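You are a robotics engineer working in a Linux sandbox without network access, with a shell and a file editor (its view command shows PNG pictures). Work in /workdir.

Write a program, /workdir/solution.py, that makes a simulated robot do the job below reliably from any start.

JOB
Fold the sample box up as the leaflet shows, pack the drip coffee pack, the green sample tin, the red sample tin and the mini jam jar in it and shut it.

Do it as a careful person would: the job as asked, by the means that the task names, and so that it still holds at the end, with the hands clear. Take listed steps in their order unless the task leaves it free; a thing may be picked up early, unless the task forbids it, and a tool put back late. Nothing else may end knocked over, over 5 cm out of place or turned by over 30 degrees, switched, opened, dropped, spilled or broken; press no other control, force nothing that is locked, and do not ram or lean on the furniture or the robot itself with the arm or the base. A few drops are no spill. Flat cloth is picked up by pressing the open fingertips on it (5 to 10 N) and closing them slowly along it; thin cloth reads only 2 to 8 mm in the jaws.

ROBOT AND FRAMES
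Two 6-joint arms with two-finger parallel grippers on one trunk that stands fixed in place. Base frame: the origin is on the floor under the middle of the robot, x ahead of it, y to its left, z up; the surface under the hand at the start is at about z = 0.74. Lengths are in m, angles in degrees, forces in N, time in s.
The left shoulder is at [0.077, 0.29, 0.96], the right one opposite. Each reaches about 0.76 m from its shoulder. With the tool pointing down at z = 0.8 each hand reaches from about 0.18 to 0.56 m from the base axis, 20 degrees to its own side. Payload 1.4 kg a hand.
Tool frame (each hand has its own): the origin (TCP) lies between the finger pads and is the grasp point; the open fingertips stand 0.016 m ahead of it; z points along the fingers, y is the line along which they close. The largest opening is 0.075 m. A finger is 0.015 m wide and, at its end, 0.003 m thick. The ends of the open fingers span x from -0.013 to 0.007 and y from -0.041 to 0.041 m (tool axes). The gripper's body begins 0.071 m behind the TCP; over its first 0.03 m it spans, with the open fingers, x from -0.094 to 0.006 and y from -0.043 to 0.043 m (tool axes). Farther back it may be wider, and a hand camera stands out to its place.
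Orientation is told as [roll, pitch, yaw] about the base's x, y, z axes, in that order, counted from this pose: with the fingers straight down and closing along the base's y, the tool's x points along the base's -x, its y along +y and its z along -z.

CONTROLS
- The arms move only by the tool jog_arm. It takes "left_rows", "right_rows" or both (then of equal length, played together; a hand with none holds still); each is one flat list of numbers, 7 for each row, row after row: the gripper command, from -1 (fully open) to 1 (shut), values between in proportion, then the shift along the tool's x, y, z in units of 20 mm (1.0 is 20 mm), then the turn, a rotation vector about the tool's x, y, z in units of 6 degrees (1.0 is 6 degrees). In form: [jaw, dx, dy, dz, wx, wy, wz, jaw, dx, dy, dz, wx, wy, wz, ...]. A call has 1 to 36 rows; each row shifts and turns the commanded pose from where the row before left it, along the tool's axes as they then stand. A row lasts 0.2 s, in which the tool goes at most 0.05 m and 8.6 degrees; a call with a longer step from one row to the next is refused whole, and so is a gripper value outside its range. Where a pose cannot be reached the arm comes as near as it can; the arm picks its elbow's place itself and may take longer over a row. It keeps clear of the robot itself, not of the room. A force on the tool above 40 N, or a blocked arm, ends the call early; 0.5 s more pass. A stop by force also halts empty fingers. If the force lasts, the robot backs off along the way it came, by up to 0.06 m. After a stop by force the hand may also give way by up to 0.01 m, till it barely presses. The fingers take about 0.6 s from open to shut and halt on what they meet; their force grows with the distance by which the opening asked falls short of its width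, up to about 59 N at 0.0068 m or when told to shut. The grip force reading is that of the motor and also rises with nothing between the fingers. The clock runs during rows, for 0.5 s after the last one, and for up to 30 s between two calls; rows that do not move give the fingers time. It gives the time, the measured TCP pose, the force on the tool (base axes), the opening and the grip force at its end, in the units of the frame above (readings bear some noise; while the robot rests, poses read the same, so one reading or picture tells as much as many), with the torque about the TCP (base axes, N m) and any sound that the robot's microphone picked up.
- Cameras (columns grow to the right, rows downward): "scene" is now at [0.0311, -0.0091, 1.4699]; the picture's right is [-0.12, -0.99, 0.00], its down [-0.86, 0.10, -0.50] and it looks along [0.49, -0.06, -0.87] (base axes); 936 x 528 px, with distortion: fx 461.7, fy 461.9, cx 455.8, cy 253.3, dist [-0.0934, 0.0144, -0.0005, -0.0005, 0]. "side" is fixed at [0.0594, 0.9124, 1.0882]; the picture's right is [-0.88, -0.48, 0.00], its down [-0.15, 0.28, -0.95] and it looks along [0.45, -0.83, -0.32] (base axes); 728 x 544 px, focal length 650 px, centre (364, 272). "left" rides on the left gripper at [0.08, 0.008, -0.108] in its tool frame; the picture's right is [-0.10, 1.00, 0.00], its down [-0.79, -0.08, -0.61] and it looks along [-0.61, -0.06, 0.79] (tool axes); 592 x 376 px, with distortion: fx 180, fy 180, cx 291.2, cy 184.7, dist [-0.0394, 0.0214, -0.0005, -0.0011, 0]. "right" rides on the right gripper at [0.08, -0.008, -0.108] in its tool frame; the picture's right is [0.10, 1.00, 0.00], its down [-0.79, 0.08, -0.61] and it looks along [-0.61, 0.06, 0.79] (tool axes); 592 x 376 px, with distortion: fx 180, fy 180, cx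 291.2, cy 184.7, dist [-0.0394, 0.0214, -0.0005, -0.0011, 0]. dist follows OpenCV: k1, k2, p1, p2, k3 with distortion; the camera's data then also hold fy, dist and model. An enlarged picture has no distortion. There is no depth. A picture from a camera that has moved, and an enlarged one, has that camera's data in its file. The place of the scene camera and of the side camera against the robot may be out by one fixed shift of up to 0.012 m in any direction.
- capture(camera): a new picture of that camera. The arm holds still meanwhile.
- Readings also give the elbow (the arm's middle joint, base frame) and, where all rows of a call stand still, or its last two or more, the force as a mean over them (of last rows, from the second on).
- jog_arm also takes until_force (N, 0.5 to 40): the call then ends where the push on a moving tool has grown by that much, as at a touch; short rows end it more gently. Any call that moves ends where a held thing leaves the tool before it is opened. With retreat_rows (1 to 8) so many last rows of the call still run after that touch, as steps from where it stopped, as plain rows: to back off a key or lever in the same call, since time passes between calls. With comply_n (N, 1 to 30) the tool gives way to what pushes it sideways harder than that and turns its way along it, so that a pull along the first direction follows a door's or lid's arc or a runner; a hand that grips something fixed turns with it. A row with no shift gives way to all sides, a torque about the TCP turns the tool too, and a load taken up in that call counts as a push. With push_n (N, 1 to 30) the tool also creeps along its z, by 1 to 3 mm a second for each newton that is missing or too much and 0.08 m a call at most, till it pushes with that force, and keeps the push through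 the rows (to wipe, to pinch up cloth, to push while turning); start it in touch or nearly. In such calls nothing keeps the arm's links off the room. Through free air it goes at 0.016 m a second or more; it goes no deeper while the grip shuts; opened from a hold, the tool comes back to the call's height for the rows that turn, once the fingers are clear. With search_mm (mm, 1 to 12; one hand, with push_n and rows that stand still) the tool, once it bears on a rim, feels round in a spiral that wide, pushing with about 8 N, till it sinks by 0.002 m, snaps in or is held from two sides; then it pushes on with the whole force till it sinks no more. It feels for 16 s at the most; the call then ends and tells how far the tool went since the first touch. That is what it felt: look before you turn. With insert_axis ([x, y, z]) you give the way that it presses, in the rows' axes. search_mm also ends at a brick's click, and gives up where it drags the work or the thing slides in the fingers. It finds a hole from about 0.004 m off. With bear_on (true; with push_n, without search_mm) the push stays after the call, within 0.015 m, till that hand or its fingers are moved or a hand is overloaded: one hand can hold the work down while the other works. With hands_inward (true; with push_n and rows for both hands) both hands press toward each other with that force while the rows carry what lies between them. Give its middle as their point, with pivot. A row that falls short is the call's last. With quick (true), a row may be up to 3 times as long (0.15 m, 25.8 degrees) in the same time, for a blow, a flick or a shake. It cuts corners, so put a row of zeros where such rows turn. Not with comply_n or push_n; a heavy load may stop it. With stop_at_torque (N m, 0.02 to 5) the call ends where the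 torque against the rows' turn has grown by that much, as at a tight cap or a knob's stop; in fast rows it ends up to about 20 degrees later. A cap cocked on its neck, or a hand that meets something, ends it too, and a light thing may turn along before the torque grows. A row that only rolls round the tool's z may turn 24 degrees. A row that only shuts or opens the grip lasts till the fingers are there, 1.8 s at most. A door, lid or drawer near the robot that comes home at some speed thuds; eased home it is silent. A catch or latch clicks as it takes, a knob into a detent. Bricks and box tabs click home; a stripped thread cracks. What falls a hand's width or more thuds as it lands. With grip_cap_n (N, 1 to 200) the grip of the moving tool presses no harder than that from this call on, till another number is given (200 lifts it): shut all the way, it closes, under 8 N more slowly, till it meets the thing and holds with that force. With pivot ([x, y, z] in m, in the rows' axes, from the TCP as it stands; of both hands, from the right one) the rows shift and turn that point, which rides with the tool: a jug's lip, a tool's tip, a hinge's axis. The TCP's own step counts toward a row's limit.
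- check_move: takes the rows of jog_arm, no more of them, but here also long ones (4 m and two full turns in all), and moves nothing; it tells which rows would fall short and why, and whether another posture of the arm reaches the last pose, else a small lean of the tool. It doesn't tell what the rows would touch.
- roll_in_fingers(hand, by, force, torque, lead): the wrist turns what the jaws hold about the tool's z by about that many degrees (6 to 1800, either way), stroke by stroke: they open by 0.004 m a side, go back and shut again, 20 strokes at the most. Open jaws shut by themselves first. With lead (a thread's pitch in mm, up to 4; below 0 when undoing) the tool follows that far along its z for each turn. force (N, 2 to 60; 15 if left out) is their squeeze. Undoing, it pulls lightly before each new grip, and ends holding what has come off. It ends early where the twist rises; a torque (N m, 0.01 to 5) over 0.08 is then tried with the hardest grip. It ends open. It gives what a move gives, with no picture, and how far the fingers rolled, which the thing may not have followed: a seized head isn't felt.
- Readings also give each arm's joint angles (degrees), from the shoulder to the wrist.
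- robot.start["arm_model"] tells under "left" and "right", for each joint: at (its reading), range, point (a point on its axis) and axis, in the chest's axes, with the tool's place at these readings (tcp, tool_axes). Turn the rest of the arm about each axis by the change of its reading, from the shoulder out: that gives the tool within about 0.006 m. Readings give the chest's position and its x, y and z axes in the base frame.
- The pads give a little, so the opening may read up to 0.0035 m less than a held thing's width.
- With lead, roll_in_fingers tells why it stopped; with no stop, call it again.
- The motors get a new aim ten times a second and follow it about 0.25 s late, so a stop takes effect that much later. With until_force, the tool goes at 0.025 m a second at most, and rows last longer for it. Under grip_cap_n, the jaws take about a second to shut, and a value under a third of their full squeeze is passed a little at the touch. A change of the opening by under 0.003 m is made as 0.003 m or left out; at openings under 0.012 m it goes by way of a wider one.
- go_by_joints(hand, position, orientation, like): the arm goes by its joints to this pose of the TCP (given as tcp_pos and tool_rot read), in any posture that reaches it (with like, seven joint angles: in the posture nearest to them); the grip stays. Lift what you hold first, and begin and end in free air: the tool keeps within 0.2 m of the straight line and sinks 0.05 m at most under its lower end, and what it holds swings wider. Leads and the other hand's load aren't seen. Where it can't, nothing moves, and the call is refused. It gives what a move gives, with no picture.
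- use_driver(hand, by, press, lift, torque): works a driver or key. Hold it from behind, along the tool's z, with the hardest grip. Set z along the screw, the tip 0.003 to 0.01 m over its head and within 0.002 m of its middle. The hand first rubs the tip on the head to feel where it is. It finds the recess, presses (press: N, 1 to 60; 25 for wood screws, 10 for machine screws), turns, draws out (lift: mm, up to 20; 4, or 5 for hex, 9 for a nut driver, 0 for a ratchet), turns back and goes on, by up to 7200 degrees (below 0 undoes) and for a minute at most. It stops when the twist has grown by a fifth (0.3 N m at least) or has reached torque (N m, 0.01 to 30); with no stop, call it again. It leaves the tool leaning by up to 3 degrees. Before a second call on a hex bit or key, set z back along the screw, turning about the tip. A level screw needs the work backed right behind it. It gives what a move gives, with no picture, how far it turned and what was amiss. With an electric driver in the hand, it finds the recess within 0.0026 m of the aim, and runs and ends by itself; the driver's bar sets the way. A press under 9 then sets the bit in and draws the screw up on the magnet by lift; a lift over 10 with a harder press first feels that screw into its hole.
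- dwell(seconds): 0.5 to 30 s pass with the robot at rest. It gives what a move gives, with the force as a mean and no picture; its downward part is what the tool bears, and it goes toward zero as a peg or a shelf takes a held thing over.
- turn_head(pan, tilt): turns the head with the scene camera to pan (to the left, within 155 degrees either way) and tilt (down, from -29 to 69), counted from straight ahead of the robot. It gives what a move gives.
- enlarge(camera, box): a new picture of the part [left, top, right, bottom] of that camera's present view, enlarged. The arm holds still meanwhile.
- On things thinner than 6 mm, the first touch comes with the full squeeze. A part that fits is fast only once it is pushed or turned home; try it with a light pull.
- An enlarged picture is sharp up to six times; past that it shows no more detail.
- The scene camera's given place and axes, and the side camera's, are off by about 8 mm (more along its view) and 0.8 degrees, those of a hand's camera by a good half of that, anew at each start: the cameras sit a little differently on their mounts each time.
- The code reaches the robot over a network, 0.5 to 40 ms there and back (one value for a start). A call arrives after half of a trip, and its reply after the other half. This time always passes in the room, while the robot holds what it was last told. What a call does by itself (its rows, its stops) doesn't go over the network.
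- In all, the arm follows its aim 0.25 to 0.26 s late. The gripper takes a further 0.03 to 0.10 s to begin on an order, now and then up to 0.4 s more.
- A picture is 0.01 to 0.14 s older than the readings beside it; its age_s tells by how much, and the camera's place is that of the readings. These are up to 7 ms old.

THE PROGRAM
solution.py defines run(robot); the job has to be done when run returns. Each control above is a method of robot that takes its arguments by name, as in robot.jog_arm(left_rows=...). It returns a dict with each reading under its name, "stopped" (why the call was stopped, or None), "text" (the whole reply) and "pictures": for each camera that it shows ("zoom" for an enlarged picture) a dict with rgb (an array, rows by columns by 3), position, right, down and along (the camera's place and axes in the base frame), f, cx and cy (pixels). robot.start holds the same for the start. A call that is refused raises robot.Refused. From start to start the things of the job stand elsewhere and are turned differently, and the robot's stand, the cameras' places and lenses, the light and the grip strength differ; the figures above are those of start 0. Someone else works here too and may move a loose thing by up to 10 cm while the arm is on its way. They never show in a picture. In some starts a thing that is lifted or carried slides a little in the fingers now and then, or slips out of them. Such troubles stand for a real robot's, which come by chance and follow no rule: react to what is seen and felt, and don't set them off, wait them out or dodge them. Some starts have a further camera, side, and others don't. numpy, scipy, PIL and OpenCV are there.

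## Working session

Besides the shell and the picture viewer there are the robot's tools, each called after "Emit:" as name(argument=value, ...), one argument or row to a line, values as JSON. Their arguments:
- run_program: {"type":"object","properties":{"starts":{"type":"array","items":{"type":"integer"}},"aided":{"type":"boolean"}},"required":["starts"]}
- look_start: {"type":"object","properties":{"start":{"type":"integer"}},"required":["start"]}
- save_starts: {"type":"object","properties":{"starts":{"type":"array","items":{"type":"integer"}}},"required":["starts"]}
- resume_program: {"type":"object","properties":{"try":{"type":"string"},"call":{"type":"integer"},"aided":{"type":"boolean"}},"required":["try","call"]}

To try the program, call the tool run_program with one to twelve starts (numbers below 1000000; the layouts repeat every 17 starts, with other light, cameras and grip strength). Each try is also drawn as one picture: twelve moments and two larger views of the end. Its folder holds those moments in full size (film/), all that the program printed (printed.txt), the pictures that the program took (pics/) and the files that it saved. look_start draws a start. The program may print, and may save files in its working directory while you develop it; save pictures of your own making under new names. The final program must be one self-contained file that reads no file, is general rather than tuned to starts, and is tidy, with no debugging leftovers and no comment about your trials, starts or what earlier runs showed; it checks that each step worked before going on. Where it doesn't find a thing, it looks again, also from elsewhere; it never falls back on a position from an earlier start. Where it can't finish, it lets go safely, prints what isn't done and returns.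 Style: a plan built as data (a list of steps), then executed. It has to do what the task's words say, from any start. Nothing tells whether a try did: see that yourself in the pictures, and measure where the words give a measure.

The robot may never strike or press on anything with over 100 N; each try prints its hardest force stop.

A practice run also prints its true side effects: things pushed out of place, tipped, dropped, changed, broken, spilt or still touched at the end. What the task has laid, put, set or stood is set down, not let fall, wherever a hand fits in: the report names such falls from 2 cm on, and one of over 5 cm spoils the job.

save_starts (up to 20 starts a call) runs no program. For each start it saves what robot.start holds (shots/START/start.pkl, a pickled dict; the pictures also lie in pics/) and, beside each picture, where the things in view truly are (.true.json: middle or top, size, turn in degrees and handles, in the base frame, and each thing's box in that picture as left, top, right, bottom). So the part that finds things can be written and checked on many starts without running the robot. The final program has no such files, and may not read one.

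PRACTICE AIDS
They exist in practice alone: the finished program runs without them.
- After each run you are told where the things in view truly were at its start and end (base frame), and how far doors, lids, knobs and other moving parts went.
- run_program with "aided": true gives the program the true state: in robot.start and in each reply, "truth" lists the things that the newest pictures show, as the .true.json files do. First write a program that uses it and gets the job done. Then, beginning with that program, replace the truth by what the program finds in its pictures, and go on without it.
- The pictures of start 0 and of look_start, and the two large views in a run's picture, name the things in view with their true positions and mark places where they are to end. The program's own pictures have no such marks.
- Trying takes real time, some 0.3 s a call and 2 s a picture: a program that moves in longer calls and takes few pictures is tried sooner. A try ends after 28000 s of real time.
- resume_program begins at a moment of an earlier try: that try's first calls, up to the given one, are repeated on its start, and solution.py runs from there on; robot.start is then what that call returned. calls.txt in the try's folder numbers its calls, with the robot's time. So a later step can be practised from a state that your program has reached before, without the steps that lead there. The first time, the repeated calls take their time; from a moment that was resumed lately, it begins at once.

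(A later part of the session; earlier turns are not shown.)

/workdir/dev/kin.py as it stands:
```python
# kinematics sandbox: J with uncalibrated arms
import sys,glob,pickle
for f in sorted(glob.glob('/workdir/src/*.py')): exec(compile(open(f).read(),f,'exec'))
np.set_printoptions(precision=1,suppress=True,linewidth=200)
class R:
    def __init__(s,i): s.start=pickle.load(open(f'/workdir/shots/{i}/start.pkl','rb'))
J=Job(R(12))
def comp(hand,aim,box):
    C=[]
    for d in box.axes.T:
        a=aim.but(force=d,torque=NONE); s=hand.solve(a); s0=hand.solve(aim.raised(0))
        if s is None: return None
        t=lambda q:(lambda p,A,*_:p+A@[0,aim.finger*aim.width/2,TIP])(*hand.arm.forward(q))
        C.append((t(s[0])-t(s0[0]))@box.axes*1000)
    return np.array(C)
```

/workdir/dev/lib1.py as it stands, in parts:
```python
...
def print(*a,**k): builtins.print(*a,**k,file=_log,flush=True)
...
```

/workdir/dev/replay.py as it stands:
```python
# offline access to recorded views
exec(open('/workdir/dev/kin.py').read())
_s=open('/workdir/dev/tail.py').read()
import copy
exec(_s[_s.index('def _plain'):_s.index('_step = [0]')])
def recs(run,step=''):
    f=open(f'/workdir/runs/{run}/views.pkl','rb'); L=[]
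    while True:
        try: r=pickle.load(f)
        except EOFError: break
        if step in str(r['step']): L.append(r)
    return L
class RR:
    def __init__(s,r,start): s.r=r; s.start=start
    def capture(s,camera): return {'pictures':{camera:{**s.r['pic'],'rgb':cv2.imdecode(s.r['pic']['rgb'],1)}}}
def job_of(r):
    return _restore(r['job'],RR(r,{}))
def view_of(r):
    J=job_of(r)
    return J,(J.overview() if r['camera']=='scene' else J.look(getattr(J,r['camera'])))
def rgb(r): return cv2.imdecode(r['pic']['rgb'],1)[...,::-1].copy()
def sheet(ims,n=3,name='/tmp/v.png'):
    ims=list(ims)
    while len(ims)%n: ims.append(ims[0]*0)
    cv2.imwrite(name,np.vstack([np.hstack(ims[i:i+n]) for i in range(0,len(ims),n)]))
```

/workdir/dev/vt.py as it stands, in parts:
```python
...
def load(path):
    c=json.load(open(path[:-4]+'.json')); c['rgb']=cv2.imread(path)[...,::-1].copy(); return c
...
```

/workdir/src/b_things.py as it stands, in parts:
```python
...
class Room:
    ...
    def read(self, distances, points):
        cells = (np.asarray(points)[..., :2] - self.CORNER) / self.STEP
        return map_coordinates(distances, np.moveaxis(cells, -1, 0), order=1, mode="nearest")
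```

```bash
cd /workdir; cat > /tmp/a.py <<'E'
exec(open('/workdir/dev/replay.py').read())
import pickle
for s in pickle.load(open('runs/168_start93/steps.pkl','rb'))[3:7]:
    st=s['job'][1]; print(s['name'], st['time_s'], st['right_opening'], st['right_grasp_force'], st['right_tcp_pos'], st['right_tool_rot'], s['truth'].get('mini jam jar'))
    print([ (x['name'],x['place']) for x in s['job'][0]['samples']])
L=[r for r in recs('168_start93','clear') if 'pic' in r]
for r in L:
    st=r['job'][1]; print(r['camera'], st['time_s'], st['right_opening'], st['right_tcp_pos'], st['right_tool_rot'], r['truth']['mini jam jar']['centre'], [ (x['place']) for x in r['job'][0]['samples'] if 'jar' in x['name']])
sheet([rgb(r) for r in L[-2:]],2)
E
python3 /tmp/a.py; cat src/c_hand.py
```

```text
find the samples 53.9 0.04 0.1 [0.2682, -0.4443, 0.9773] [3.4, 4.8, -1.3] {'name': 'mini jam jar', 'centre': [0.606, -0.135, 0.757], 'size': [0.043, 0.043, 0.034], 'yaw': -70.0, 'tilt': 0, 'foot_top_z': [0.74, 0.774]}
[('coffee pack', None), ('green tin', None), ('red tin', None), ('jam jar', None)]
clear the work place 53.9 0.04 0.1 [0.2682, -0.4443, 0.9773] [3.4, 4.8, -1.3] {'name': 'mini jam jar', 'centre': [0.606, -0.135, 0.757], 'size': [0.043, 0.043, 0.034], 'yaw': -70.0, 'tilt': 0, 'foot_top_z': [0.74, 0.774]}
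[('coffee pack', array([ 0.3, -0. ,  0.7])), ('green tin', array([ 0.4, -0.2,  0.7])), ('red tin', array([ 0.4, -0.1,  0.7])), ('jam jar', array([ 0.6, -0.1,  0.7]))]
lay the blank out 162.4 0.0508 2.3 [0.2828, -0.188, 0.9355] [-1.7, 6.5, -1.0] {'name': 'mini jam jar', 'centre': [0.279, -0.179, 0.929], 'size': [0.043, 0.043, 0.034], 'yaw': -104.0, 'tilt': 34, 'foot_top_z': [0.898, 0.96]}
[('coffee pack', array([ 0.5, -0.4,  0.7])), ('green tin', array([ 0.4, -0.3,  0.7])), ('red tin', array([ 0.4, -0.3,  0.7])), ('jam jar', array([ 0.4, -0.4,  0.7]))]
fold the right wall up 174.2 0.0508 1.9 [0.2833, -0.1872, 0.9368] [-2.0, 6.3, -1.4] {'name': 'mini jam jar', 'centre': [0.281, -0.179, 0.93], 'size': [0.043, 0.043, 0.034], 'yaw': -105.0, 'tilt': 33, 'foot_top_z': [0.899, 0.961]}
[('coffee pack', array([ 0.5, -0.4,  0.7])), ('green tin', array([ 0.4, -0.3,  0.7])), ('red tin', array([ 0.4, -0.3,  0.7])), ('jam jar', array([ 0.4, -0.4,  0.7]))]
right 56.9 0.0749 [0.4535, -0.2237, 0.8436] [2.2, 5.1, 28.9] [0.606, -0.135, 0.757] [array([ 0.6, -0.1,  0.7])]
right 58.0 0.0749 [0.4549, -0.2277, 0.8067] [2.2, 5.1, 28.7] [0.606, -0.135, 0.757] [array([ 0.6, -0.1,  0.7])]
right 77.7 0.0749 [0.3803, -0.1496, 0.841] [1.2, 6.2, 28.8] [0.606, -0.135, 0.757] [array([ 0.6, -0.1,  0.7])]
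right 78.9 0.0749 [0.3808, -0.1507, 0.8054] [1.2, 5.8, 28.6] [0.606, -0.135, 0.757] [array([ 0.6, -0.1,  0.7])]
right 98.2 0.0749 [0.2816, -0.0338, 0.8386] [-1.9, -4.9, 19.4] [0.606, -0.135, 0.757] [array([ 0.6, -0.1,  0.7])]
right 99.4 0.0749 [0.2816, -0.0331, 0.8005] [-1.8, -5.1, 19.3] [0.606, -0.135, 0.757] [array([ 0.6, -0.1,  0.7])]
right 125.8 0.0749 [0.6033, -0.1387, 0.8309] [2.8, -24.9, 27.7] [0.606, -0.135, 0.757] [array([ 0.6, -0.1,  0.7])]
right 131.0 0.0749 [0.6114, -0.1374, 0.7938] [2.7, -24.9, 27.6] [0.606, -0.135, 0.757] [array([ 0.6, -0.1,  0.7])]

# --------------------------------------------------------------------------- the arms

JOINTS = [0, 1, 3, 4, 5, 6]                             # the third reading is a dummy
STIFFNESS = np.array([80, 80, 80, 10, 10, 10.0])        # of the joint servos, N m / rad
FLEX = np.array([0.03, 0.03, 0.03, 0.55, 0.55, 0.55])   # unseen by the encoders, degrees / N m
MASSES = np.array([1.47, 0.98, 0.47, 0.4, 0.75])        # links and gripper, kg
SPARE = np.array([2, 2, 18, 2, 2, 2])                   # of each joint's range, degrees
BENT = 50                                               # with a straighter elbow the arm lags its readings
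DECK = (0.2, 0.865)                                     # the hands stay ahead of or above the robot's deck
BULK = np.array([(0.08, 0, -0.108)] + [(x, y, -0.071) for x in (0.006, -0.094) for y in (-0.043, 0.043)])


@dataclass
class Aim:
    """Where a fingertip is to be and what it is to exert there.

    `finger` is -1 or 1 for the finger on that side of the tool's y, 0 for between them.
    `squeeze` asks the jaws for that much less than `width`."""
    tip: np.ndarray
    axes: np.ndarray
    width: float = OPEN
    finger: int = 0
    force: np.ndarray = field(default_factory=NONE.copy)
    torque: np.ndarray = field(default_factory=NONE.copy)
    squeeze: float = 0.0
    rows: int = 1

    @property
    def tcp(self):
        return self.tip - self.axes @ [0, self.finger * self.width / 2, TIP]

    @property
    def jaw(self):
        return float(np.clip(1 - 2 * (self.width - self.squeeze) / OPEN, -1, 1))

    def but(self, **changes):
        return replace(self, **changes)

    def near(self, other):
        return np.linalg.norm(self.tip - other.tip) < 0.03 and np.linalg.norm(between(self.axes, other.axes)) < 0.5

    def raised(self, height):
        """The same pose higher up, and exerting nothing."""
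        return Aim(self.tip + height * Z, self.axes, self.width, self.finger, squeeze=self.squeeze)


class Arm:
    """Kinematics of one arm, with the errors that calibration finds."""

    def __init__(self, start, name):
        model = start["arm_model"][name]
        self.home, self.range = np.array(model["at"])[JOINTS], np.array(model["range"])[JOINTS]
        self.points = np.array(model["point"])[JOINTS] + start["chest position"]
        self.spindles = unit(np.array(model["axis"])[JOINTS])
        self.tcp = np.array(model["tcp"]) + start["chest position"]
        self.tool = Rotation.from_matrix(np.array(model["tool_axes"]).T).as_matrix()
        self.offsets, self.shift = np.zeros(6), np.zeros(3)

    def from_shoulder(self, point):
        """The level way from the shoulder to a point."""
        return (point - self.points[0] - self.shift) * [1, 1, 0]

    def forward(self, joints):
        """TCP, tool axes, and a point on and the direction of each joint's axis."""
        axes, shift, points, spindles = np.eye(3), np.zeros(3), [], []
        for point, spindle, angle in zip(self.points, self.spindles, joints - self.home):
            points.append(axes @ point + shift)
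            spindles.append(axes @ spindle)
            rotation = turn(spindle, angle)
            axes, shift = axes @ rotation, shift + axes @ (point - rotation @ point)
        return axes @ self.tcp + shift, axes @ self.tool, np.array(points), np.array(spindles)

    def inverse(self, tcp, axes, joints):
        """Joint angles near the given ones for a pose, and by how far they miss it."""
        for _ in range(60):
            place, now, points, spindles = self.forward(joints)
            error = np.r_[tcp - place, 0.2 * now @ between(now, axes)]
            if np.linalg.norm(error) < 5e-5:
                break
            jacobian = np.r_[np.cross(spindles, place - points).T, 0.2 * spindles.T]
            step = np.degrees(np.linalg.solve(jacobian.T @ jacobian + 2e-5 * np.eye(6), jacobian.T @ error))
            joints = np.clip(joints + step * min(1, 25 / np.abs(step).max()), *self.range.T)
        return joints, np.linalg.norm(error)

    def loads(self, joints, aim=None):
        """Torques on the joints from the arm's weight, and those that an aim's push needs."""
        tcp, axes, points, spindles = self.forward(joints)
        centres = np.array([(points[1] + points[2]) / 2, (points[2] + points[3]) / 2, points[4], points[5],
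                            tcp + axes @ [-0.03, 0, -0.09]])
        beyond = np.arange(5) >= np.arange(6)[:, None] - 1
        weight = -9.81 * (np.cross(spindles[:, None], centres - points[:, None])[..., 2] * beyond) @ MASSES
        if aim is None:
            return weight, np.zeros(6)
        contact = tcp + axes @ [0, aim.finger * aim.width / 2, TIP]
        return weight, np.cross(spindles, contact - points) @ aim.force + spindles @ aim.torque

    def command(self, aim, joints):
        """Joint command for an aim, the true joint angles there, and the miss."""
        joints, miss = self.inverse(aim.tcp - self.shift, aim.axes, joints)
        weight, push = self.loads(joints, aim)
        return joints - self.offsets - FLEX * (weight - push) + np.degrees(push / STIFFNESS), joints, miss

    def true_pose(self, joints, aim=None):
        weight, push = self.loads(joints, aim)
        tcp, axes, _, _ = self.forward(joints + self.offsets + FLEX * (weight - push))
        return tcp + self.shift, axes


class Hand:
    """Moves one arm by aims and takes its camera's pictures."""

    def __init__(self, link, name):
        self.link, self.name = link, name
        self.arm = Arm(link.state, name)
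        self.mount = np.zeros(6)
        self.table = None
        self.aim = None
        self.trim = np.zeros(6)
        self.target = self.reading
        self.adrift = True
        self.steady_at = 0

    @property
    def reading(self):
        return np.array(self.link.state[self.name + "_tcp_pos"]), tool(*self.link.state[self.name + "_tool_rot"])

    @property
    def joints(self):
        return np.array(self.link.state[self.name + "_joint angles"])[JOINTS]

    @property
    def width(self):
        return min(self.link.state[self.name + "_opening"], OPEN)

    @property
    def axes(self):
        return self.arm.true_pose(self.joints, self.aim)[1]

    def tip(self, finger=0):
        tcp, axes = self.arm.true_pose(self.joints, self.aim)
        return tcp + axes @ [0, finger * self.width / 2, TIP]

    def here(self, **changes):
        """An aim at the present pose."""
        return Aim(self.tip(), self.axes, self.width).but(**changes)

    def solve(self, aim, joints=None):
        """Joint command and true joint angles for an aim, or None where it is out of reach."""
        for seed in (self.joints if joints is None else joints, np.array([0, 60, 60, 40, 90, 0.0])):
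            command, found, miss = self.arm.command(aim, seed)
            if miss < 0.003:
                return command, found
        return None

    def can(self, *aims, elbow=0):
        """Whether the arm has room for these aims: within its joints' range, bent by `elbow`, and clear of its deck."""
        play = np.ptp(self.arm.range, axis=1) / 2 - SPARE
        for aim in aims:
            solved = self.solve(aim)
            if solved is None or solved[0][2] < elbow or (np.abs(solved[0] - self.arm.range.mean(1)) > play).any():
                return False
            tcp, axes, _, _ = self.arm.forward(solved[0])
            x, _, z = (tcp + BULK @ axes.T).T
            if ((x < DECK[0]) & (z < DECK[1])).any():
                return False
        return True

    def drawn_in(self, aim, elbow=0):
        """An aim in free air, moved toward the shoulder if it lies too far out."""
        outward = unit(self.arm.from_shoulder(aim.tip))
        nearer = [aim.but(tip=aim.tip - pull * outward) for pull in np.arange(0, 0.1, 0.006)]
        return next((near for least in (elbow, 0) for near in nearer if self.can(near, elbow=least)), aim)

    def bearable(self, aim, limit=0.09):
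        """The aim with no more force than a command within `limit` of it gives."""
        solved = self.solve(aim)
        lead = np.linalg.norm(self.arm.forward(solved[0])[0] - self.arm.forward(solved[1] - self.arm.offsets)[0]) if solved else 0
        share = limit / max(lead, limit)
        return aim.but(force=share * aim.force, torque=share * aim.torque)

    def drive(self, control, **arguments):
        """Call a control that moves this arm, and note when the arm will have caught up."""
        elbow = self.joints[2]
        reply = self.link.call(control, **arguments)
        if min(elbow, self.joints[2]) < BENT - 4:
            self.steady_at = reply["time_s"] + 3.5
        return reply

    def steady(self):
        lack = self.steady_at - self.link.state["time_s"]
        if lack > 0.5:
            self.link.wait(lack)

    def move(self, *aims, step=0.03, swing=7, rest=1, grip=None):
        """Go through the aims in straight lines; tells whether the arm ran to the end."""
        rows, joints, (tcp, axes) = [], self.joints, self.target
        for aim in aims:
            solved = self.solve(aim, joints)
            if solved is None:
                raise Trouble(f"the {self.name} hand cannot reach {aim.tip.round(3).tolist()}")
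            joints = solved[1]
            goal, goal_axes, _, _ = self.arm.forward(solved[0] + self.trim)
            spin = between(axes, goal_axes)
            count = max(aim.rows, int(np.ceil(max(np.linalg.norm(goal - tcp) / step,
                                                  np.degrees(np.linalg.norm(spin)) / swing))))
            for _ in range(count):
                rows.append([aim.jaw, *(axes.T @ (goal - tcp) / count / 0.02), *(np.degrees(spin) / count / 6)])
                axes = axes @ twist(spin / count)
            tcp = goal
        rows += [[aims[-1].jaw] + [0] * 6] * rest
        self.aim, self.target = aims[-1], (tcp, axes)
        options = {} if grip is None else {"grip_cap_n": grip}
        for first in range(0, len(rows), 36):
            flat = [float(value) for row in rows[first:first + 36] for value in row]
            reply = self.drive("jog_arm", **{self.name + "_rows": flat}, **options)
            if reply["stopped"] or any("out of reach" in key for key in reply):
                self.aim, self.target, self.adrift = self.aim.raised(0), self.reading, True
                self.trim = np.zeros(6)
                return False
        return True

    def insist(self, *aims, **options):
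        """Move, and after a stop go on to the last aim."""
        return self.move(*aims, **options) or self.move(aims[-1], **options)

    def swing_to(self, aim):
        """Go by the joints through free air; the grip stays."""
        solved = self.solve(aim)
        if solved is None:
            raise Trouble(f"the {self.name} hand cannot reach {aim.tip.round(3).tolist()}")
        tcp, axes, _, _ = self.arm.forward(solved[0])
        self.trim = np.zeros(6)
        try:
            reply = self.drive("go_by_joints", hand=self.name, position=tcp.tolist(),
                               orientation=angles_of(axes).tolist(), like=np.insert(solved[0], 2, 0).tolist())
        except self.link.robot.Refused:
            self.insist(aim)
            return
        self.aim, self.adrift = aim, bool(reply["stopped"])
        self.target = self.reading if self.adrift else (tcp, axes)

    def rise(self, height):
        """Go straight up, if the fingertips are lower than this above the table; far out the hand tips to get there."""
        self.trim = np.zeros(6)
        lack = TABLE + height - min(self.tip(-1)[2], self.tip(1)[2])
        if lack < 0.006:
            return
        across = np.cross(unit(self.arm.from_shoulder(self.tip())), Z)
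        aims = [self.here(tip=self.tip() + share * lack * Z, axes=turn(across, tilt) @ self.axes)
                for share in (1, 0.8, 0.6) for tilt in (0, 6, 12, 20)]
        aim = next(filter(self.can, aims), None) or next(filter(self.solve, aims), None)
        if aim:
            self.insist(aim, rest=0)

    def let_go(self, height=0.07):
        """Stop pressing and go straight up."""
        self.insist(self.aim.raised(0), self.aim.raised(0.03), self.drawn_in(self.aim.raised(height)), rest=0)

    def travel(self, aim, height=0.085):
        """Go to an aim in free air, over the box."""
        if not aim.near(self.here(tip=np.r_[self.tip(aim.finger)[:2], aim.tip[2]])):
            self.rise(height)
            self.swing_to(self.drawn_in(aim.raised(max(0, TABLE + height - aim.tip[2]))))
        elif self.adrift:
            self.swing_to(self.here())
        self.trim = np.zeros(6)
        self.insist(aim)

    def follow(self, aims, offset=NONE, tolerance=0.004, most=0.03, tries=3, grip=None):
        """Go through aims under load, carrying along an offset that makes up for the arm's lag."""
        for aim in aims:
            for _ in range(tries):
                self.insist(aim.but(tip=aim.tip + offset), rest=0, step=0.02, grip=grip)
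                error = aim.tip - self.tip(aim.finger)
                offset = np.clip(offset + 0.85 * error, -most, most)
                if np.linalg.norm(error) < tolerance:
                    break
        return offset

    def settle(self, tolerance=0.002):
        """Trim the joint command until the arm stands at its aim in spite of friction."""
        for _ in range(3):
            if np.linalg.norm(self.arm.true_pose(self.joints, self.aim)[0] - self.aim.tcp) < tolerance:
                break
            self.trim = self.trim + 0.7 * (self.solve(self.aim)[0] - self.joints)
            self.move(self.aim.but(rows=1))
        self.steady()

    def camera_pose(self, joints, mounted, aim=None):
        """True place and axes of the camera, from its nominal pose in the tool frame."""
        tcp, axes = self.arm.true_pose(joints, aim)
        return tcp + axes @ (mounted[0] + self.mount[:3]), axes @ twist(self.mount[3:]) @ mounted[1]

    def parts(self, tcp, axes):
        """Corner points of the two fingers and of the body's front at a pose."""
        finger = np.array([(7, 0, 16), (-13, 0, 16), (7, 3, 16), (7, 16, -25), (7, 21, -52), (7, 0, -60),
                           (-60, 0, -35), (-80, 0, -70)]) / 1000 + self.width / 2 * Y
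        body = np.array([(7, 42, -56), (10, 40, -82), (10, 30, -125)]) / 1000
        return [tcp + part @ axes.T for part in (finger, finger * [1, -1, 1], np.r_[body, body * [1, -1, 1]])]

    def solids(self):
        """Corner points of solids that cover the whole arm."""
        tcp, axes = self.arm.true_pose(self.joints, self.aim)
        _, _, joints, spindles = self.arm.forward(self.joints + self.arm.offsets)
        _, shoulder, elbow, pitch, yaw, _ = joints + self.arm.shift
        crook = elbow + 0.3 * turn(spindles[2], -60) @ (pitch - elbow)
        wrist, camera = tcp + np.array([(0, 0, -0.11), BULK[0]]) @ axes.T
        limbs = [(shoulder, elbow, 0.05), (elbow, crook, 0.05), (crook, pitch, 0.04), (pitch, yaw, 0.055),
                 (yaw, wrist, 0.045), (wrist, camera, 0.022)]
        ball = unit(np.stack(np.meshgrid(*[(-1, 0, 1)] * 3), -1).reshape(-1, 3))
        rail = np.stack(np.meshgrid((-0.045, 0.02), (-0.066, 0.066), (-0.06, -0.1)), -1).reshape(-1, 3)
        return self.parts(tcp, axes) + [tcp + rail @ axes.T] + [np.r_[a + r * ball, b + r * ball] for a, b, r in limbs]

    def look(self, hidden=()):
        """A picture of the hand's camera, with the gripper and the `hidden` solids left out."""
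        self.steady()
        view = View(self.link.picture(self.name), self.table)
        tcp, axes = self.reading
        for part in self.parts(tcp, axes):
            view.hide(part)
        view.joints, view.mounted = self.joints, (axes.T @ (view.eye - tcp), axes.T @ view.axes)
        view.eye, view.axes = self.camera_pose(view.joints, view.mounted, self.aim)
        for part in hidden:
            view.hide(part)
        self.table = view.classify().table
        return view

    def calibrate(self, views):
        """Find the joint offsets, the base's shift and the camera's mount from fitted views."""
        spread = np.r_[1, 0.2, 0.2, 4, 1.5, 2.5, 0.025, 0.01, 0.004, [0.004] * 3, [0.006] * 3]

        def misfit(values):
            self.arm.offsets, self.arm.shift, self.mount = np.split(values * spread, [6, 9])
            errors = []
            for view in views:
                eye, axes = self.camera_pose(view.joints, view.mounted)
                tip = view.mounted[1].T @ (TIP * Z - view.mounted[0])
                errors += [(view.eye + view.axes @ tip - eye - axes @ tip) / 0.001, between(axes, view.axes) / 0.005]
            return np.r_[np.ravel(errors), values]

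        start = np.r_[self.arm.offsets, self.arm.shift, self.mount] / spread
        errors = misfit(least_squares(misfit, start, loss="soft_l1").x)[:-len(spread)]
        return 0.001 * np.linalg.norm(errors.reshape(-1, 2, 3)[:, 0], axis=1)


class Link:
    """The robot's newest readings, and the clicks that it has heard."""

    def __init__(self, robot):
        self.robot, self.state, self.clicks = robot, dict(robot.start), 0

    def call(self, control, **arguments):
        reply = getattr(self.robot, control)(**arguments)
        self.state.update(reply)
        self.clicks += sum(line.count("click") for line in reply["text"].split("\n") if line.startswith("heard"))
        return reply

    def picture(self, camera):
        return self.robot.capture(camera=camera)["pictures"][camera]

    def wait(self, seconds):
        self.call("dwell", seconds=seconds)
```

View /workdir/runs/168_start93/film/06_174s.png

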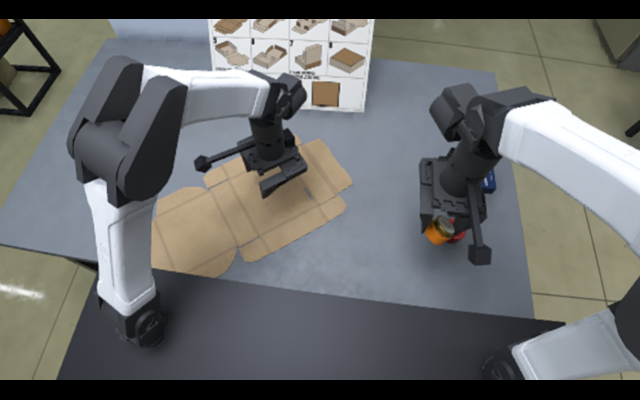

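```bash
cd /workdir; cat > solution.py <<'E'
def run(robot):
    s = robot.start
    print(s['time_s'], s['right_opening'], s['right_grasp_force'], s['right_tcp_pos'], s['right_tool_rot'], s['right_wrist_force'], [t for t in s.get('truth', []) if 'jar' in t['name']])
    r = robot.capture(camera='right')
    print([t for t in r.get('truth', []) if 'jar' in t['name']])
E
cat src/h_lid.py | sed -n 1,80p; cat src/b_things.py; cat src/d_job.py
```

```text
# ---------------------------------------------------------------------------- packing

def packing_pose(job):
    """Where the lid's edges are folded and the box is packed."""
    corners = [(0.137, 0.145), (0.137, 0.265), (0.07, 0.325), (0.09, 0.0)]
    return work_pose(job, (0.385, 0.06, -15), corners, (-0.0815, 0.205))


def is_packed(job, sample):
    """Whether the right hand's camera shows the sample standing in its place in the box."""
    x, y, yaw, leans = sample.slot
    if not job.box.contains(sample.place):
        return False
    job.watch(job.right, lambda box: grasp(box.at(x, y, HALF), box.yaw + yaw, leans[0], 0.06).raised(0.075))
    sample.place = job.box.at(x, y, HALF)
    if fit_sample(job.look(job.right), sample, 0.02) > 0.7:
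        corners = job.box.of(sample.solid(sample.yaw) + sample.place)
        return bool((np.abs(corners[:, :2] - (0, 0.003)) < (0.079, 0.066)).all())
    find_samples(job, [sample])
    return False


def pack(job, name):
    """Put a sample in its place in the box."""
    sample = next(sample for sample in job.samples if sample.name == name)
    x, y, yaw, leans = sample.slot

    def put(_, lean):
        return grasp(job.box.at(x, y, HALF), job.box.yaw + yaw, lean, OPEN)

    job.park(job.left)
    for _ in range(6):
        if is_packed(job, sample):
            return
        bring_back(job)
        if choose_grasp(job, sample, put, leans):
            carry(job, sample, put, leans, 0.072)
        else:
            set_aside(job, sample, partial(within_reach, job))
    raise Trouble(f"the {name} does not get into the box")


# ---------------------------------------------------------------------------- the lid

SPRUNG = {"back wall": 46, "lid": 20, "flap": 52}      # a lid that has not caught comes to rest about so


class Lid:
    """Aims about the lid, for the angles `back` of the back wall and `lid` of the lid's own crease."""

    def __init__(self, box, along=0.0):
        self.plane, self.flap = Plane(box, "back wall", along), np.clip(box.angle["flap"], 45, 68)

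    @staticmethod
    def spot(back, lid, reach, gap=0.0):
        """A place on the lid's outer face."""
        return 0.0505 * ray(back) + reach * ray(back + lid) - gap * ray(back + lid + 90)

    def pinching(self, back, lid, pull=0, reach=0.021, width=0.003, squeeze=OPEN, **more):
        """The flap lies between the left hand's fingers."""
        plane, total = self.plane, back + lid
        flap = total + np.interp(total, (0, 30), (self.flap, 47))
        return Aim(plane.at(*self.spot(back, lid, 0.1483) + reach * ray(flap)), plane.axes(flap - 90, -min(28, 12 + 0.3 * total)),
                   width, 0, plane.way(*pull * ray(total + 60)), squeeze=squeeze, **more)

    def pushing(self, back, lid, reach, tilt, push, gap=0.003):
        """The left hand's closed fingers push the lid."""
        plane = self.plane
        return Aim(plane.at(*self.spot(back, lid, reach, gap)), plane.axes(-tilt, np.interp(tilt, (15, 30), (-15, -28))), 0, 0,
                   plane.way(*push * ray(back + lid + 90)))

    def tucking(self, y, push=0, tilt=17, z=0.063):
        """The upright back of the right hand's closed fingers meets the flap's edge."""
        return Aim(self.plane.at(y - 0.079, z), self.plane.axes(tilt, -12), 0, 0, self.plane.way(push, 0))


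def look_at_lid(job):
    """Measure the lid from behind; returns the angles of its two creases."""


# ------------------------------------------------------------ the samples and the table

@dataclass
class Sample:
    """A thing to be packed: what it looks like, how to hold it and where it goes."""
    name: str
    size: tuple         # length, width, height; round if the first two are equal
    tint: object        # tells its pixels from red, green and blue against the table's
    grip: float         # N
    slot: tuple         # x and y in the box, the hand's yaw there and the leans that it may have
    neck: float = 1.0   # width of its top against that of its foot
    place: np.ndarray = None
    yaw: float = 0.0

    @property
    def round(self):
        return self.size[0] == self.size[1]

    @property
    def radius(self):
        return self.size[0] / 2 if self.round else np.hypot(*self.size[:2]) / 2

    def solid(self, yaw):
        """Corners about the middle of its foot."""
        ring = ray(np.arange(0, 360, 10)).T if self.round else np.array([(1, 1), (-1, 1), (-1, -1), (1, -1)])
        ring = np.c_[ring * self.size[:2] / 2, np.zeros(len(ring))] @ turn(Z, yaw).T
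        return np.r_[ring, ring + 0.65 * self.size[2] * Z, self.neck * ring + self.size[2] * Z]

    def gap(self, points):
        """Level distance of points from its side."""
        local = ((points - self.place) @ turn(Z, self.yaw))[..., :2]
        if self.round:
            return np.linalg.norm(local, axis=-1) - self.radius
        return (np.abs(local) - np.array(self.size[:2]) / 2).max(-1)


def samples():
    tin, upright = (0.052, 0.052, 0.029), (-10, -20, 0, -30)
    return [Sample("coffee pack", (0.076, 0.05, 0.028), lambda r, g, b: (b > 1.3 * r) & (b > 1.15 * g) & (r < 0.8),
                   8, (-0.033, 0.035, 0, upright)),
            Sample("green tin", tin, lambda r, g, b: (g > 1.25 * r) & (g > 1.25 * b), 15, (-0.035, -0.025, 90, upright)),
            Sample("red tin", tin, lambda r, g, b: (r > 2 * g) & (r > 1.7 * b) & (g < 1.5 * b), 15, (0.035, -0.025, 90, upright)),
            Sample("jam jar", (0.043, 0.043, 0.034), lambda r, g, b: (r > 1.85 * b) & (g > 1.2 * b) & (g > 0.5 * r),
                   15, (0.041, 0.035, 90, (-20, -30)), 0.9)]


def spot_sample(view, sample, room, step=0.003):
    """Find a sample by its colour anywhere on the table; tells whether it is there."""
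    grid = table_grid((0.15, 0.75), (-0.55, 0.4), step, TABLE + sample.size[2])
    tinted = view.from_above(sample.tint(*np.moveaxis(view.colour, -1, 0)) * view.free.astype(np.float32), grid)

    def mean(image, size):
        return cv2.blur(image, (int(size / step) | 1,) * 2)

    if sample.name == "jam jar":
        blue = view.from_above(view.colour[..., 2], grid)
        score = np.minimum(mean(blue, 0.024) / (mean(blue, 0.054) + 0.05) - 1, 12 * mean(tinted, 0.054))
    else:
        score = mean(tinted, 0.045) - np.maximum(0, 4 * mean(tinted, 0.16) - 1)
    score *= (room.read(room.from_leaflet, view.on_plane(grid)) > 0) & (room.read(room.from_rim, grid) > 0.004)
    peaks, fits = cv2.GaussianBlur(score, (0, 0), 1.5), []
    while len(fits) < 3 and peaks.max() > 0.28 and not any(fit[0] > 0.88 for fit in fits):
        sample.place = np.r_[grid[np.unravel_index(peaks.argmax(), peaks.shape)][:2], TABLE]
        peaks[np.linalg.norm((grid - sample.place)[..., :2], axis=-1) < 0.05] = 0
        fits.append((fit_sample(view, sample, 0.026, 90), sample.place, sample.yaw))
    if not fits:
        return False
    share, sample.place, sample.yaw = max(fits, key=lambda fit: fit[0])
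    return share > 0.7


def fit_sample(view, sample, reach, twirl=9, near=False):
    """Fit a sample's outline to the picture within `reach` of its place; returns the share of it that shows.

    From `near` by, its size also tells its distance, which makes up for an error in the hand's height."""
    shade = np.log(view.colour + 0.12)
    measures = [0.6 * shade.mean(-1), shade[..., 0] - shade[..., 2], shade[..., 0] + shade[..., 2] - 2 * shade[..., 1]]

    def contrast(yaw, shifts, blur, full):
        corners = 0.96 * sample.solid(yaw) + sample.place + 0.0007 * Z     # edges are rounded
        order = cv2.convexHull(view.project(corners).astype(np.float32), returnPoints=False)[:, 0]
        loop = corners[np.r_[order, order[0]]]
        run = np.r_[0, np.linalg.norm(np.diff(view.project(loop), axis=0), axis=1).cumsum()]
        points = np.stack([np.interp(np.linspace(0, run[-1], 48, False), run, c) for c in loop.T], 1)
        pixels = view.project(points + shifts[:, None])
        across = blur * unit(np.roll(pixels, 1, 1) - np.roll(pixels, -1, 1))[..., ::-1] * [1, -1]
        change = np.linalg.norm([view.read(m, pixels + across) - view.read(m, pixels - across) for m in measures], axis=0)
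        seen = view.read(view.free, pixels + across, 0) * view.read(view.free, pixels - across, 0)
        return (full(change) * seen).sum(1) / np.maximum(seen.sum(1), 30)

    distance = np.linalg.norm(sample.place - view.eye)
    scale, heights = view.focal[0] / distance, np.arange(-0.009, 0.007, 0.0015) if near else []
    for span, step, turns, notch, levels in ((reach, 0.002, twirl, 4.5, []), (0.005, 0.001, 2, 2, heights), (0.002, 0.0005, 3, 1, [])):
        offsets, sight = np.arange(-span, span + step / 2, step), sample.place + 0.02 * Z - view.eye
        along = [sight * (TABLE + level - sample.place[2]) / sight[2] for level in levels] or [NONE]
        shifts = (np.stack(np.meshgrid(offsets, offsets, [0.0]), -1).reshape(-1, 1, 3) + along).reshape(-1, 3)
        yaws = [sample.yaw] if sample.round else sample.yaw + np.arange(-turns, turns + 0.1, notch)
        scores = np.array([contrast(yaw, shifts, max(1.5, step * scale), lambda c: np.tanh(c / 0.4)) for yaw in yaws])
        which, shift = np.unravel_index(scores.argmax(), scores.shape)
        sample.place, sample.yaw = sample.place + shifts[shift], yaws[which]
    return contrast(sample.yaw, NONE[None], max(2, 0.002 * scale), lambda c: c > 0.14)[0]


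class Room:
    """What a scene picture tells of the table: how far places lie from its rim and from the leaflet."""
    STEP, CORNER = 0.005, np.array([0.0, -0.7])

    def __init__(self, view):
        grid = table_grid((0.0, 1.0), (-0.7, 0.8), self.STEP)
        bare, light, card = (view.from_above(np.float32(m), grid) for m in (view.bare, view.light, view.card))
        ahead = (grid[..., 0] > 0.45) & (np.abs(grid[..., 1] - 0.15) < 0.45)
        leaflet = self.largest(cv2.morphologyEx(np.uint8((light > 1.3) & (card < 0.5) & ahead), cv2.MORPH_CLOSE, np.ones((2, 2))))
        top = self.largest(cv2.morphologyEx(np.uint8((bare > 0.5) & (light > 0.7)), cv2.MORPH_OPEN, np.ones((5, 5))))
        self.from_leaflet, self.from_rim = self.distances(1 - leaflet), self.distances(top)

    @staticmethod
    def largest(mask):
        """The filled hull of a mask's largest patch."""
        hull = np.zeros_like(mask)
        for patch in sorted(cv2.findContours(mask, cv2.RETR_EXTERNAL, cv2.CHAIN_APPROX_NONE)[0], key=cv2.contourArea)[-1:]:
            cv2.fillConvexPoly(hull, cv2.convexHull(patch), 1)
        return hull

    def distances(self, mask):
        inside, outside = (cv2.distanceTransform(m, cv2.DIST_L2, 5) for m in (mask, 1 - mask))
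        return self.STEP * (np.minimum(inside, 999) - outside)

    def read(self, distances, points):
        cells = (np.asarray(points)[..., :2] - self.CORNER) / self.STEP
        return map_coordinates(distances, np.moveaxis(cells, -1, 0), order=1, mode="nearest")

# ------------------------------------------------------------------ looking at the work

class Job:
    """The robot, and what is known about the things before it."""

    def __init__(self, robot):
        self.link = Link(robot)
        self.left, self.right = self.hands = [Hand(self.link, name) for name in HANDS]
        self.box = Box((0.4, 0.15), 0)
        self.samples = samples()
        self.head_error = (NONE, NONE)
        self.table = self.room = self.pan = self.station = None

    def park(self, hand, wide=False):
        """Take a hand out of the other's way or, if `wide`, out of the scene camera's too."""
        side = 1 if hand is self.left else -1
        place = (0.25, 0.46 * side, 0.96) if wide else (0.27, 0.15 + 0.33 * side, 0.92)
        if np.linalg.norm(hand.tip() - place) > 0.04:
            hand.rise(0.12)
            hand.swing_to(Aim(np.array(place), tool(), hand.width))

    def clear_hands(self):
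        """Stop pressing, let go, draw the fingers back and take both hands away."""
        for hand in self.hands:
            with suppress(Trouble, self.link.robot.Refused):
                hand.trim = np.zeros(6)
                free = hand.here(width=min(OPEN, hand.width + 0.02), rows=4)
                hand.insist(free, hand.drawn_in(free.but(tip=free.tip - 0.04 * free.axes[:, 2] + 0.02 * Z)))
            with suppress(Trouble, self.link.robot.Refused):
                self.park(hand, wide=True)

    def overview(self):
        """A picture of the scene camera, whose own error is taken out."""
        view = View(self.link.picture("scene"), self.table)
        view.nudge(*self.head_error)
        view.sway = (0.004, 0.2)
        for solid in self.left.solids() + self.right.solids():
            view.hide(solid, 2)
        self.table = view.classify().table
        return view

    def look(self, hand):
        """A picture of one hand's camera, with the other hand left out."""
        return hand.look((self.right if hand is self.left else self.left).solids())

    def stand_back(self):
        """A picture of the scene camera with both hands out of its way."""
        for hand in self.hands:
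            self.park(hand, wide=True)
        return self.overview()

    def watch(self, hand, pose, unsure=()):
        """Bring a hand to the aim `pose(box)` and measure the box and the `unsure` creases from there.

        If the hand's picture keeps disagreeing, the scene camera's has to do."""
        for attempt in range(4):
            aim = pose(self.box)
            hand.travel(hand.drawn_in(aim.raised(0.02 * (attempt % 2)), BENT))
            found = fit_box([self.overview(), self.look(hand)], self.box, unsure)
            if found:
                self.box = found
                if aim.near(pose(found)):
                    return
            elif attempt:
                self.park(hand, wide=True)
                found = fit_box([self.overview()], self.box, unsure)
                self.box = found or self.box
        if not found:
            raise Trouble("the box is lost from sight")
        hand.travel(hand.drawn_in(pose(found), BENT))


def find_blank(job):
    """Find the flat blank; its place in the scene picture fixes the common frame."""
    for job.pan in (8, 25, -8):
        job.link.call("turn_head", pan=job.pan, tilt=62)
        view = job.stand_back()
        eye, axes = view.eye, view.axes
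        search_box(view, job.box, range(-180, 180, 4))
        view.sway = (0.008, 0.8)
        (share,), (count,) = refine([view], job.box, (11, 7, 3, 3))
        if share > 0.7 and count > 120:
            job.head_error = (view.eye - eye, axes @ between(axes, view.axes))
            job.room = Room(view)
            return
    raise Trouble("the flat box is not to be seen")


def calibrate(job, side):
    """Calibrate one arm by pictures of the flat blank from several postures."""
    hand = getattr(job, side)
    y = job.box.centre[1]
    if hand is job.left:
        y = np.clip(y, 0.08, 0.25)
        poses = [(0.40, y + 0.05, tool(0, -10, 0)), (0.39, y + 0.12, tool(30, -15, 0)),
                 (0.39, y - 0.04, tool(-35, -15, 0)), (0.37, y + 0.12, tool(0, -10, 80)),
                 (0.36, y, turn(Y, 25) @ tool(0, -10, -90)), (0.44, y + 0.08, turn(Y, -30) @ tool(0, 0, -90)),
                 (0.38, y + 0.15, tool(0, -5, -60))]
    else:
        y = np.clip(y - 0.13, -0.1, 0.08)
        poses = [(0.39, y, tool(0, -20, 15)), (0.38, y, turn(X, 45) @ tool(0, -28, 0)),
                 (0.37, y - 0.05, turn(X, -15) @ tool(0, -22, 0)), (0.36, y + 0.04, tool(0, -35, 90)),
                 (0.34, y, turn(Y, -20) @ tool(0, -25, 90)), (0.36, y - 0.03, tool(10, -10, -45)),
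                 (0.40, y, tool(20, -25, 45))]
    seen, good = [], []
    hand.arm.offsets, hand.arm.shift, hand.mount = np.zeros(6), np.zeros(3), np.zeros(6)
    for x, y, axes in poses:
        aim = Aim(np.array([x, y, TABLE + 0.115]), axes, 0.04)
        if not hand.can(aim):
            continue
        hand.swing_to(aim)
        hand.move(aim)
        seen.append(hand.look())
        good = [view for view in seen if place_camera(hand, view, job.box, len(good))]
        if good:
            errors = hand.calibrate(good)
    found = fit_box([job.stand_back()], job.box, ())
    if found and not found.near(job.box, 0.005, 1.5):
        job.box = found
        raise Trouble("the blank has been moved")
    if len(good) < 4 or np.median(errors) > 0.003:
        raise Trouble(f"the {side} arm could not be calibrated")


def place_camera(hand, view, box, known):
    """Fit a view's camera to the blank, from the pose that `known` earlier views foretell."""
    doubt = 4.0 if known < 2 else 1.5
    view.sway, tries = (0.004 * doubt, doubt), []
    for spin in np.radians(doubt) * np.vstack([NONE, np.eye(3), -np.eye(3)]):
        view.eye, view.axes = hand.camera_pose(view.joints, view.mounted)
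        view.nudge(NONE, spin)
        (share,), (count,) = refine([view], box.copy(), (34, 22, 14, 8, 4, 2, 2), slide=1e-5)
        tries.append((count, share, view.eye, view.axes))
    count, share, view.eye, view.axes = max(tries, key=lambda t: t[0])
    return share > 0.7 and count > 50
```

Emit:
resume_program(
  try="168_start93",
  call=114,
  aided=true,
)

```text
start 93: the program ran to its end; ended at 148 s after 1 calls; force stops 0; side effects: sb jam is still touched; picture: runs/169_start93/film.png
truly, at the start (base frame, m): sample box middle [0.483, 0.067, 0.741], turned 38.0 degrees; drip coffee pack middle [0.274, -0.02, 0.754], turned 20.0 degrees; sample box inside top [0.482, 0.069, 0.743], turned 38.0 degrees; sample tin middle [0.453, -0.224, 0.754], turned -139.0 degrees; sample tin middle [0.378, -0.144, 0.754], turned -90.0 degrees; mini jam jar middle [0.606, -0.135, 0.757], turned -70.0 degrees; sample box left lid wing middle [0.276, 0.168, 0.741], turned to 0.0 degrees (shut 90.0, open 0.0); sample box left back ear middle [0.331, 0.08, 0.741], turned to 0.0 degrees (shut 90.0, open 0.0); sample box lid middle [0.358, 0.228, 0.741], turned to 0.0 degrees (shut 90.0, open 0.0); sample box back wall middle [0.419, 0.15, 0.741], turned to -0.0 degrees (shut 90.0, open 0.0); sample box left side middle [0.395, -0.001, 0.741], turned to 0.0 degrees (shut 90.0, open 0.0); sample box lid flap middle [0.299, 0.302, 0.741], turned to 0.0 degrees (shut 90.0, open 0.0); sample box right lid wing middle [0.435, 0.292, 0.741], turned to 0.0 degrees (shut 90.0, open 0.0); sample box right back ear middle [0.507, 0.218, 0.741], turned to 0.0 degrees (shut 90.0, open 0.0); sample box left front ear middle [0.46, -0.084, 0.741], turned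 to -0.0 degrees (shut 90.0, open 0.0); sample box right side middle [0.571, 0.136, 0.741], turned to 0.0 degrees (shut 90.0, open 0.0)
truly, at the end (base frame, m): sample box middle [0.483, 0.067, 0.741], turned 38.0 degrees; drip coffee pack middle [0.518, -0.357, 0.754], turned 0.0 degrees; sample box inside top [0.482, 0.069, 0.743], turned 38.0 degrees; sample tin middle [0.452, -0.279, 0.755], turned -139.0 degrees; sample tin middle [0.361, -0.27, 0.755], turned -90.0 degrees; mini jam jar middle [0.606, -0.135, 0.757], turned -70.0 degrees; sample box inner wall middle [0.582, -0.059, 0.741], turned to 0.0 degrees (shut 90.0, open 0.0); sample box wall top middle [0.565, -0.037, 0.741], turned to -0.0 degrees (shut 90.0, open 0.0); sample box front wall middle [0.547, -0.015, 0.741], turned to -0.0 degrees (shut 90.0, open 0.0); sample box left front ear middle [0.46, -0.084, 0.741], turned to -0.0 degrees (shut 90.0, open 0.0); sample box right front ear middle [0.635, 0.053, 0.741], turned to -0.0 degrees (shut 90.0, open 0.0); sample box left side middle [0.395, -0.001, 0.741], turned to 0.0 degrees (shut 90.0, open 0.0); sample box right side middle [0.571, 0.136, 0.741], turned to 0.0 degrees (shut 90.0, open 0.0); sample box lid flap middle [0.299, 0.302, 0.741], turned to 0.0 degrees (shut 90.0, open 0.0); sample box right lid wing middle [0.435, 0.292, 0.741], turned to 0.0 degrees (shut 90.0, open 0.0); sample box lid middle [0.358, 0.228, 0.741], turned to 0.0 degrees (shut 90.0, open 0.0)
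truly, parts that move: sample box left lid wing turns from 90 (shut) to 0 (open) degrees: 0 at the start, 0 to 0 on the way, 0 at the end; sample box left back ear turns from 90 (shut) to 0 (open) degrees: 0 at the start, 0 to 0 on the way, 0 at the end; sample box lid turns from 90 (shut) to 0 (open) degrees: 0 at the start, 0 to 0 on the way, 0 at the end; sample box back wall turns from 90 (shut) to 0 (open) degrees: -0 at the start, -0 to -0 on the way, -0 at the end; sample box left side turns from 90 (shut) to 0 (open) degrees: 0 at the start, 0 to 0 on the way, 0 at the end; sample box lid flap turns from 90 (shut) to 0 (open) degrees: 0 at the start, 0 to 0 on the way, 0 at the end; sample box right lid wing turns from 90 (shut) to 0 (open) degrees: 0 at the start, 0 to 0 on the way, 0 at the end; sample box right back ear turns from 90 (shut) to 0 (open) degrees: 0 at the start, 0 to 0 on the way, 0 at the end
147.5 0.0421 16.1 [0.6077, -0.1409, 0.7554] [2.7, -24.5, 28.2] [-0.2, 0.6, 0.4] [{'name': 'mini jam jar', 'centre': [0.606, -0.135, 0.757], 'size': [0.043, 0.043, 0.034], 'yaw': -70.0, 'tilt': 0, 'foot_top_z': [0.74, 0.774]}]
[{'name': 'mini jam jar', 'centre': [0.606, -0.135, 0.757], 'size': [0.043, 0.043, 0.034], 'yaw': -70.0, 'tilt': 0, 'foot_top_z': [0.74, 0.774]}]
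```

Emit:
resume_program(
  try="168_start93",
  call=121,
  aided=true,
)

```text
start 93: the program ran to its end; ended at 158 s after 1 calls; force stops 0; side effects: sb jam is still touched; picture: runs/170_start93/film.png
truly, at the start (base frame, m): sample box middle [0.483, 0.067, 0.741], turned 38.0 degrees; drip coffee pack middle [0.274, -0.02, 0.754], turned 20.0 degrees; sample box inside top [0.482, 0.069, 0.743], turned 38.0 degrees; sample tin middle [0.453, -0.224, 0.754], turned -139.0 degrees; sample tin middle [0.378, -0.144, 0.754], turned -90.0 degrees; mini jam jar middle [0.606, -0.135, 0.757], turned -70.0 degrees; sample box left lid wing middle [0.276, 0.168, 0.741], turned to 0.0 degrees (shut 90.0, open 0.0); sample box left back ear middle [0.331, 0.08, 0.741], turned to 0.0 degrees (shut 90.0, open 0.0); sample box lid middle [0.358, 0.228, 0.741], turned to 0.0 degrees (shut 90.0, open 0.0); sample box back wall middle [0.419, 0.15, 0.741], turned to -0.0 degrees (shut 90.0, open 0.0); sample box left side middle [0.395, -0.001, 0.741], turned to 0.0 degrees (shut 90.0, open 0.0); sample box lid flap middle [0.299, 0.302, 0.741], turned to 0.0 degrees (shut 90.0, open 0.0); sample box right lid wing middle [0.435, 0.292, 0.741], turned to 0.0 degrees (shut 90.0, open 0.0); sample box right back ear middle [0.507, 0.218, 0.741], turned to 0.0 degrees (shut 90.0, open 0.0); sample box left front ear middle [0.46, -0.084, 0.741], turned to -0.0 degrees (shut 90.0, open 0.0); sample box right side middle [0.571, 0.136, 0.741], turned to 0.0 degrees (shut 90.0, open 0.0)
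truly, at the end (base frame, m): sample box middle [0.483, 0.067, 0.741], turned 38.0 degrees; drip coffee pack middle [0.518, -0.357, 0.754], turned 0.0 degrees; sample box inside top [0.482, 0.069, 0.743], turned 38.0 degrees; sample tin middle [0.44, -0.298, 0.755], turned -139.0 degrees; sample tin middle [0.361, -0.27, 0.755], turned -90.0 degrees; mini jam jar middle [0.396, -0.347, 0.757], turned -70.0 degrees; sample box left front ear middle [0.46, -0.084, 0.741], turned to -0.0 degrees (shut 90.0, open 0.0); sample box lid flap middle [0.299, 0.302, 0.741], turned to 0.0 degrees (shut 90.0, open 0.0); sample box right lid wing middle [0.435, 0.292, 0.741], turned to 0.0 degrees (shut 90.0, open 0.0); sample box lid middle [0.358, 0.228, 0.741], turned to 0.0 degrees (shut 90.0, open 0.0); sample box inner wall middle [0.582, -0.059, 0.741], turned to 0.0 degrees (shut 90.0, open 0.0); sample box left side middle [0.395, -0.001, 0.741], turned to 0.0 degrees (shut 90.0, open 0.0); sample box wall top middle [0.565, -0.037, 0.741], turned to -0.0 degrees (shut 90.0, open 0.0); sample box front wall middle [0.547, -0.015, 0.741], turned to -0.0 degrees (shut 90.0, open 0.0); sample box left lid wing middle [0.276, 0.168, 0.741], turned to 0.0 degrees (shut 90.0, open 0.0); sample box right back ear middle [0.507, 0.218, 0.741], turned to 0.0 degrees (shut 90.0, open 0.0)
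truly, parts that move: sample box left lid wing turns from 90 (shut) to 0 (open) degrees: 0 at the start, 0 to 0 on the way, 0 at the end; sample box left back ear turns from 90 (shut) to 0 (open) degrees: 0 at the start, 0 to 0 on the way, 0 at the end; sample box lid turns from 90 (shut) to 0 (open) degrees: 0 at the start, 0 to 0 on the way, 0 at the end; sample box back wall turns from 90 (shut) to 0 (open) degrees: -0 at the start, -0 to -0 on the way, -0 at the end; sample box left side turns from 90 (shut) to 0 (open) degrees: 0 at the start, 0 to 0 on the way, 0 at the end; sample box lid flap turns from 90 (shut) to 0 (open) degrees: 0 at the start, 0 to 0 on the way, 0 at the end; sample box right lid wing turns from 90 (shut) to 0 (open) degrees: 0 at the start, 0 to 0 on the way, 0 at the end; sample box right back ear turns from 90 (shut) to 0 (open) degrees: 0 at the start, 0 to 0 on the way, 0 at the end
157.6 0.0425 16.9 [0.3902, -0.3444, 0.754] [6.9, -23.3, 26.4] [-3.9, 1.5, 21.5] [{'name': 'mini jam jar', 'centre': [0.396, -0.347, 0.757], 'size': [0.043, 0.043, 0.034], 'yaw': -70.0, 'tilt': 0, 'foot_top_z': [0.74, 0.774]}]
[{'name': 'mini jam jar', 'centre': [0.396, -0.347, 0.757], 'size': [0.043, 0.043, 0.034], 'yaw': -70.0, 'tilt': 0, 'foot_top_z': [0.74, 0.774]}]
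```

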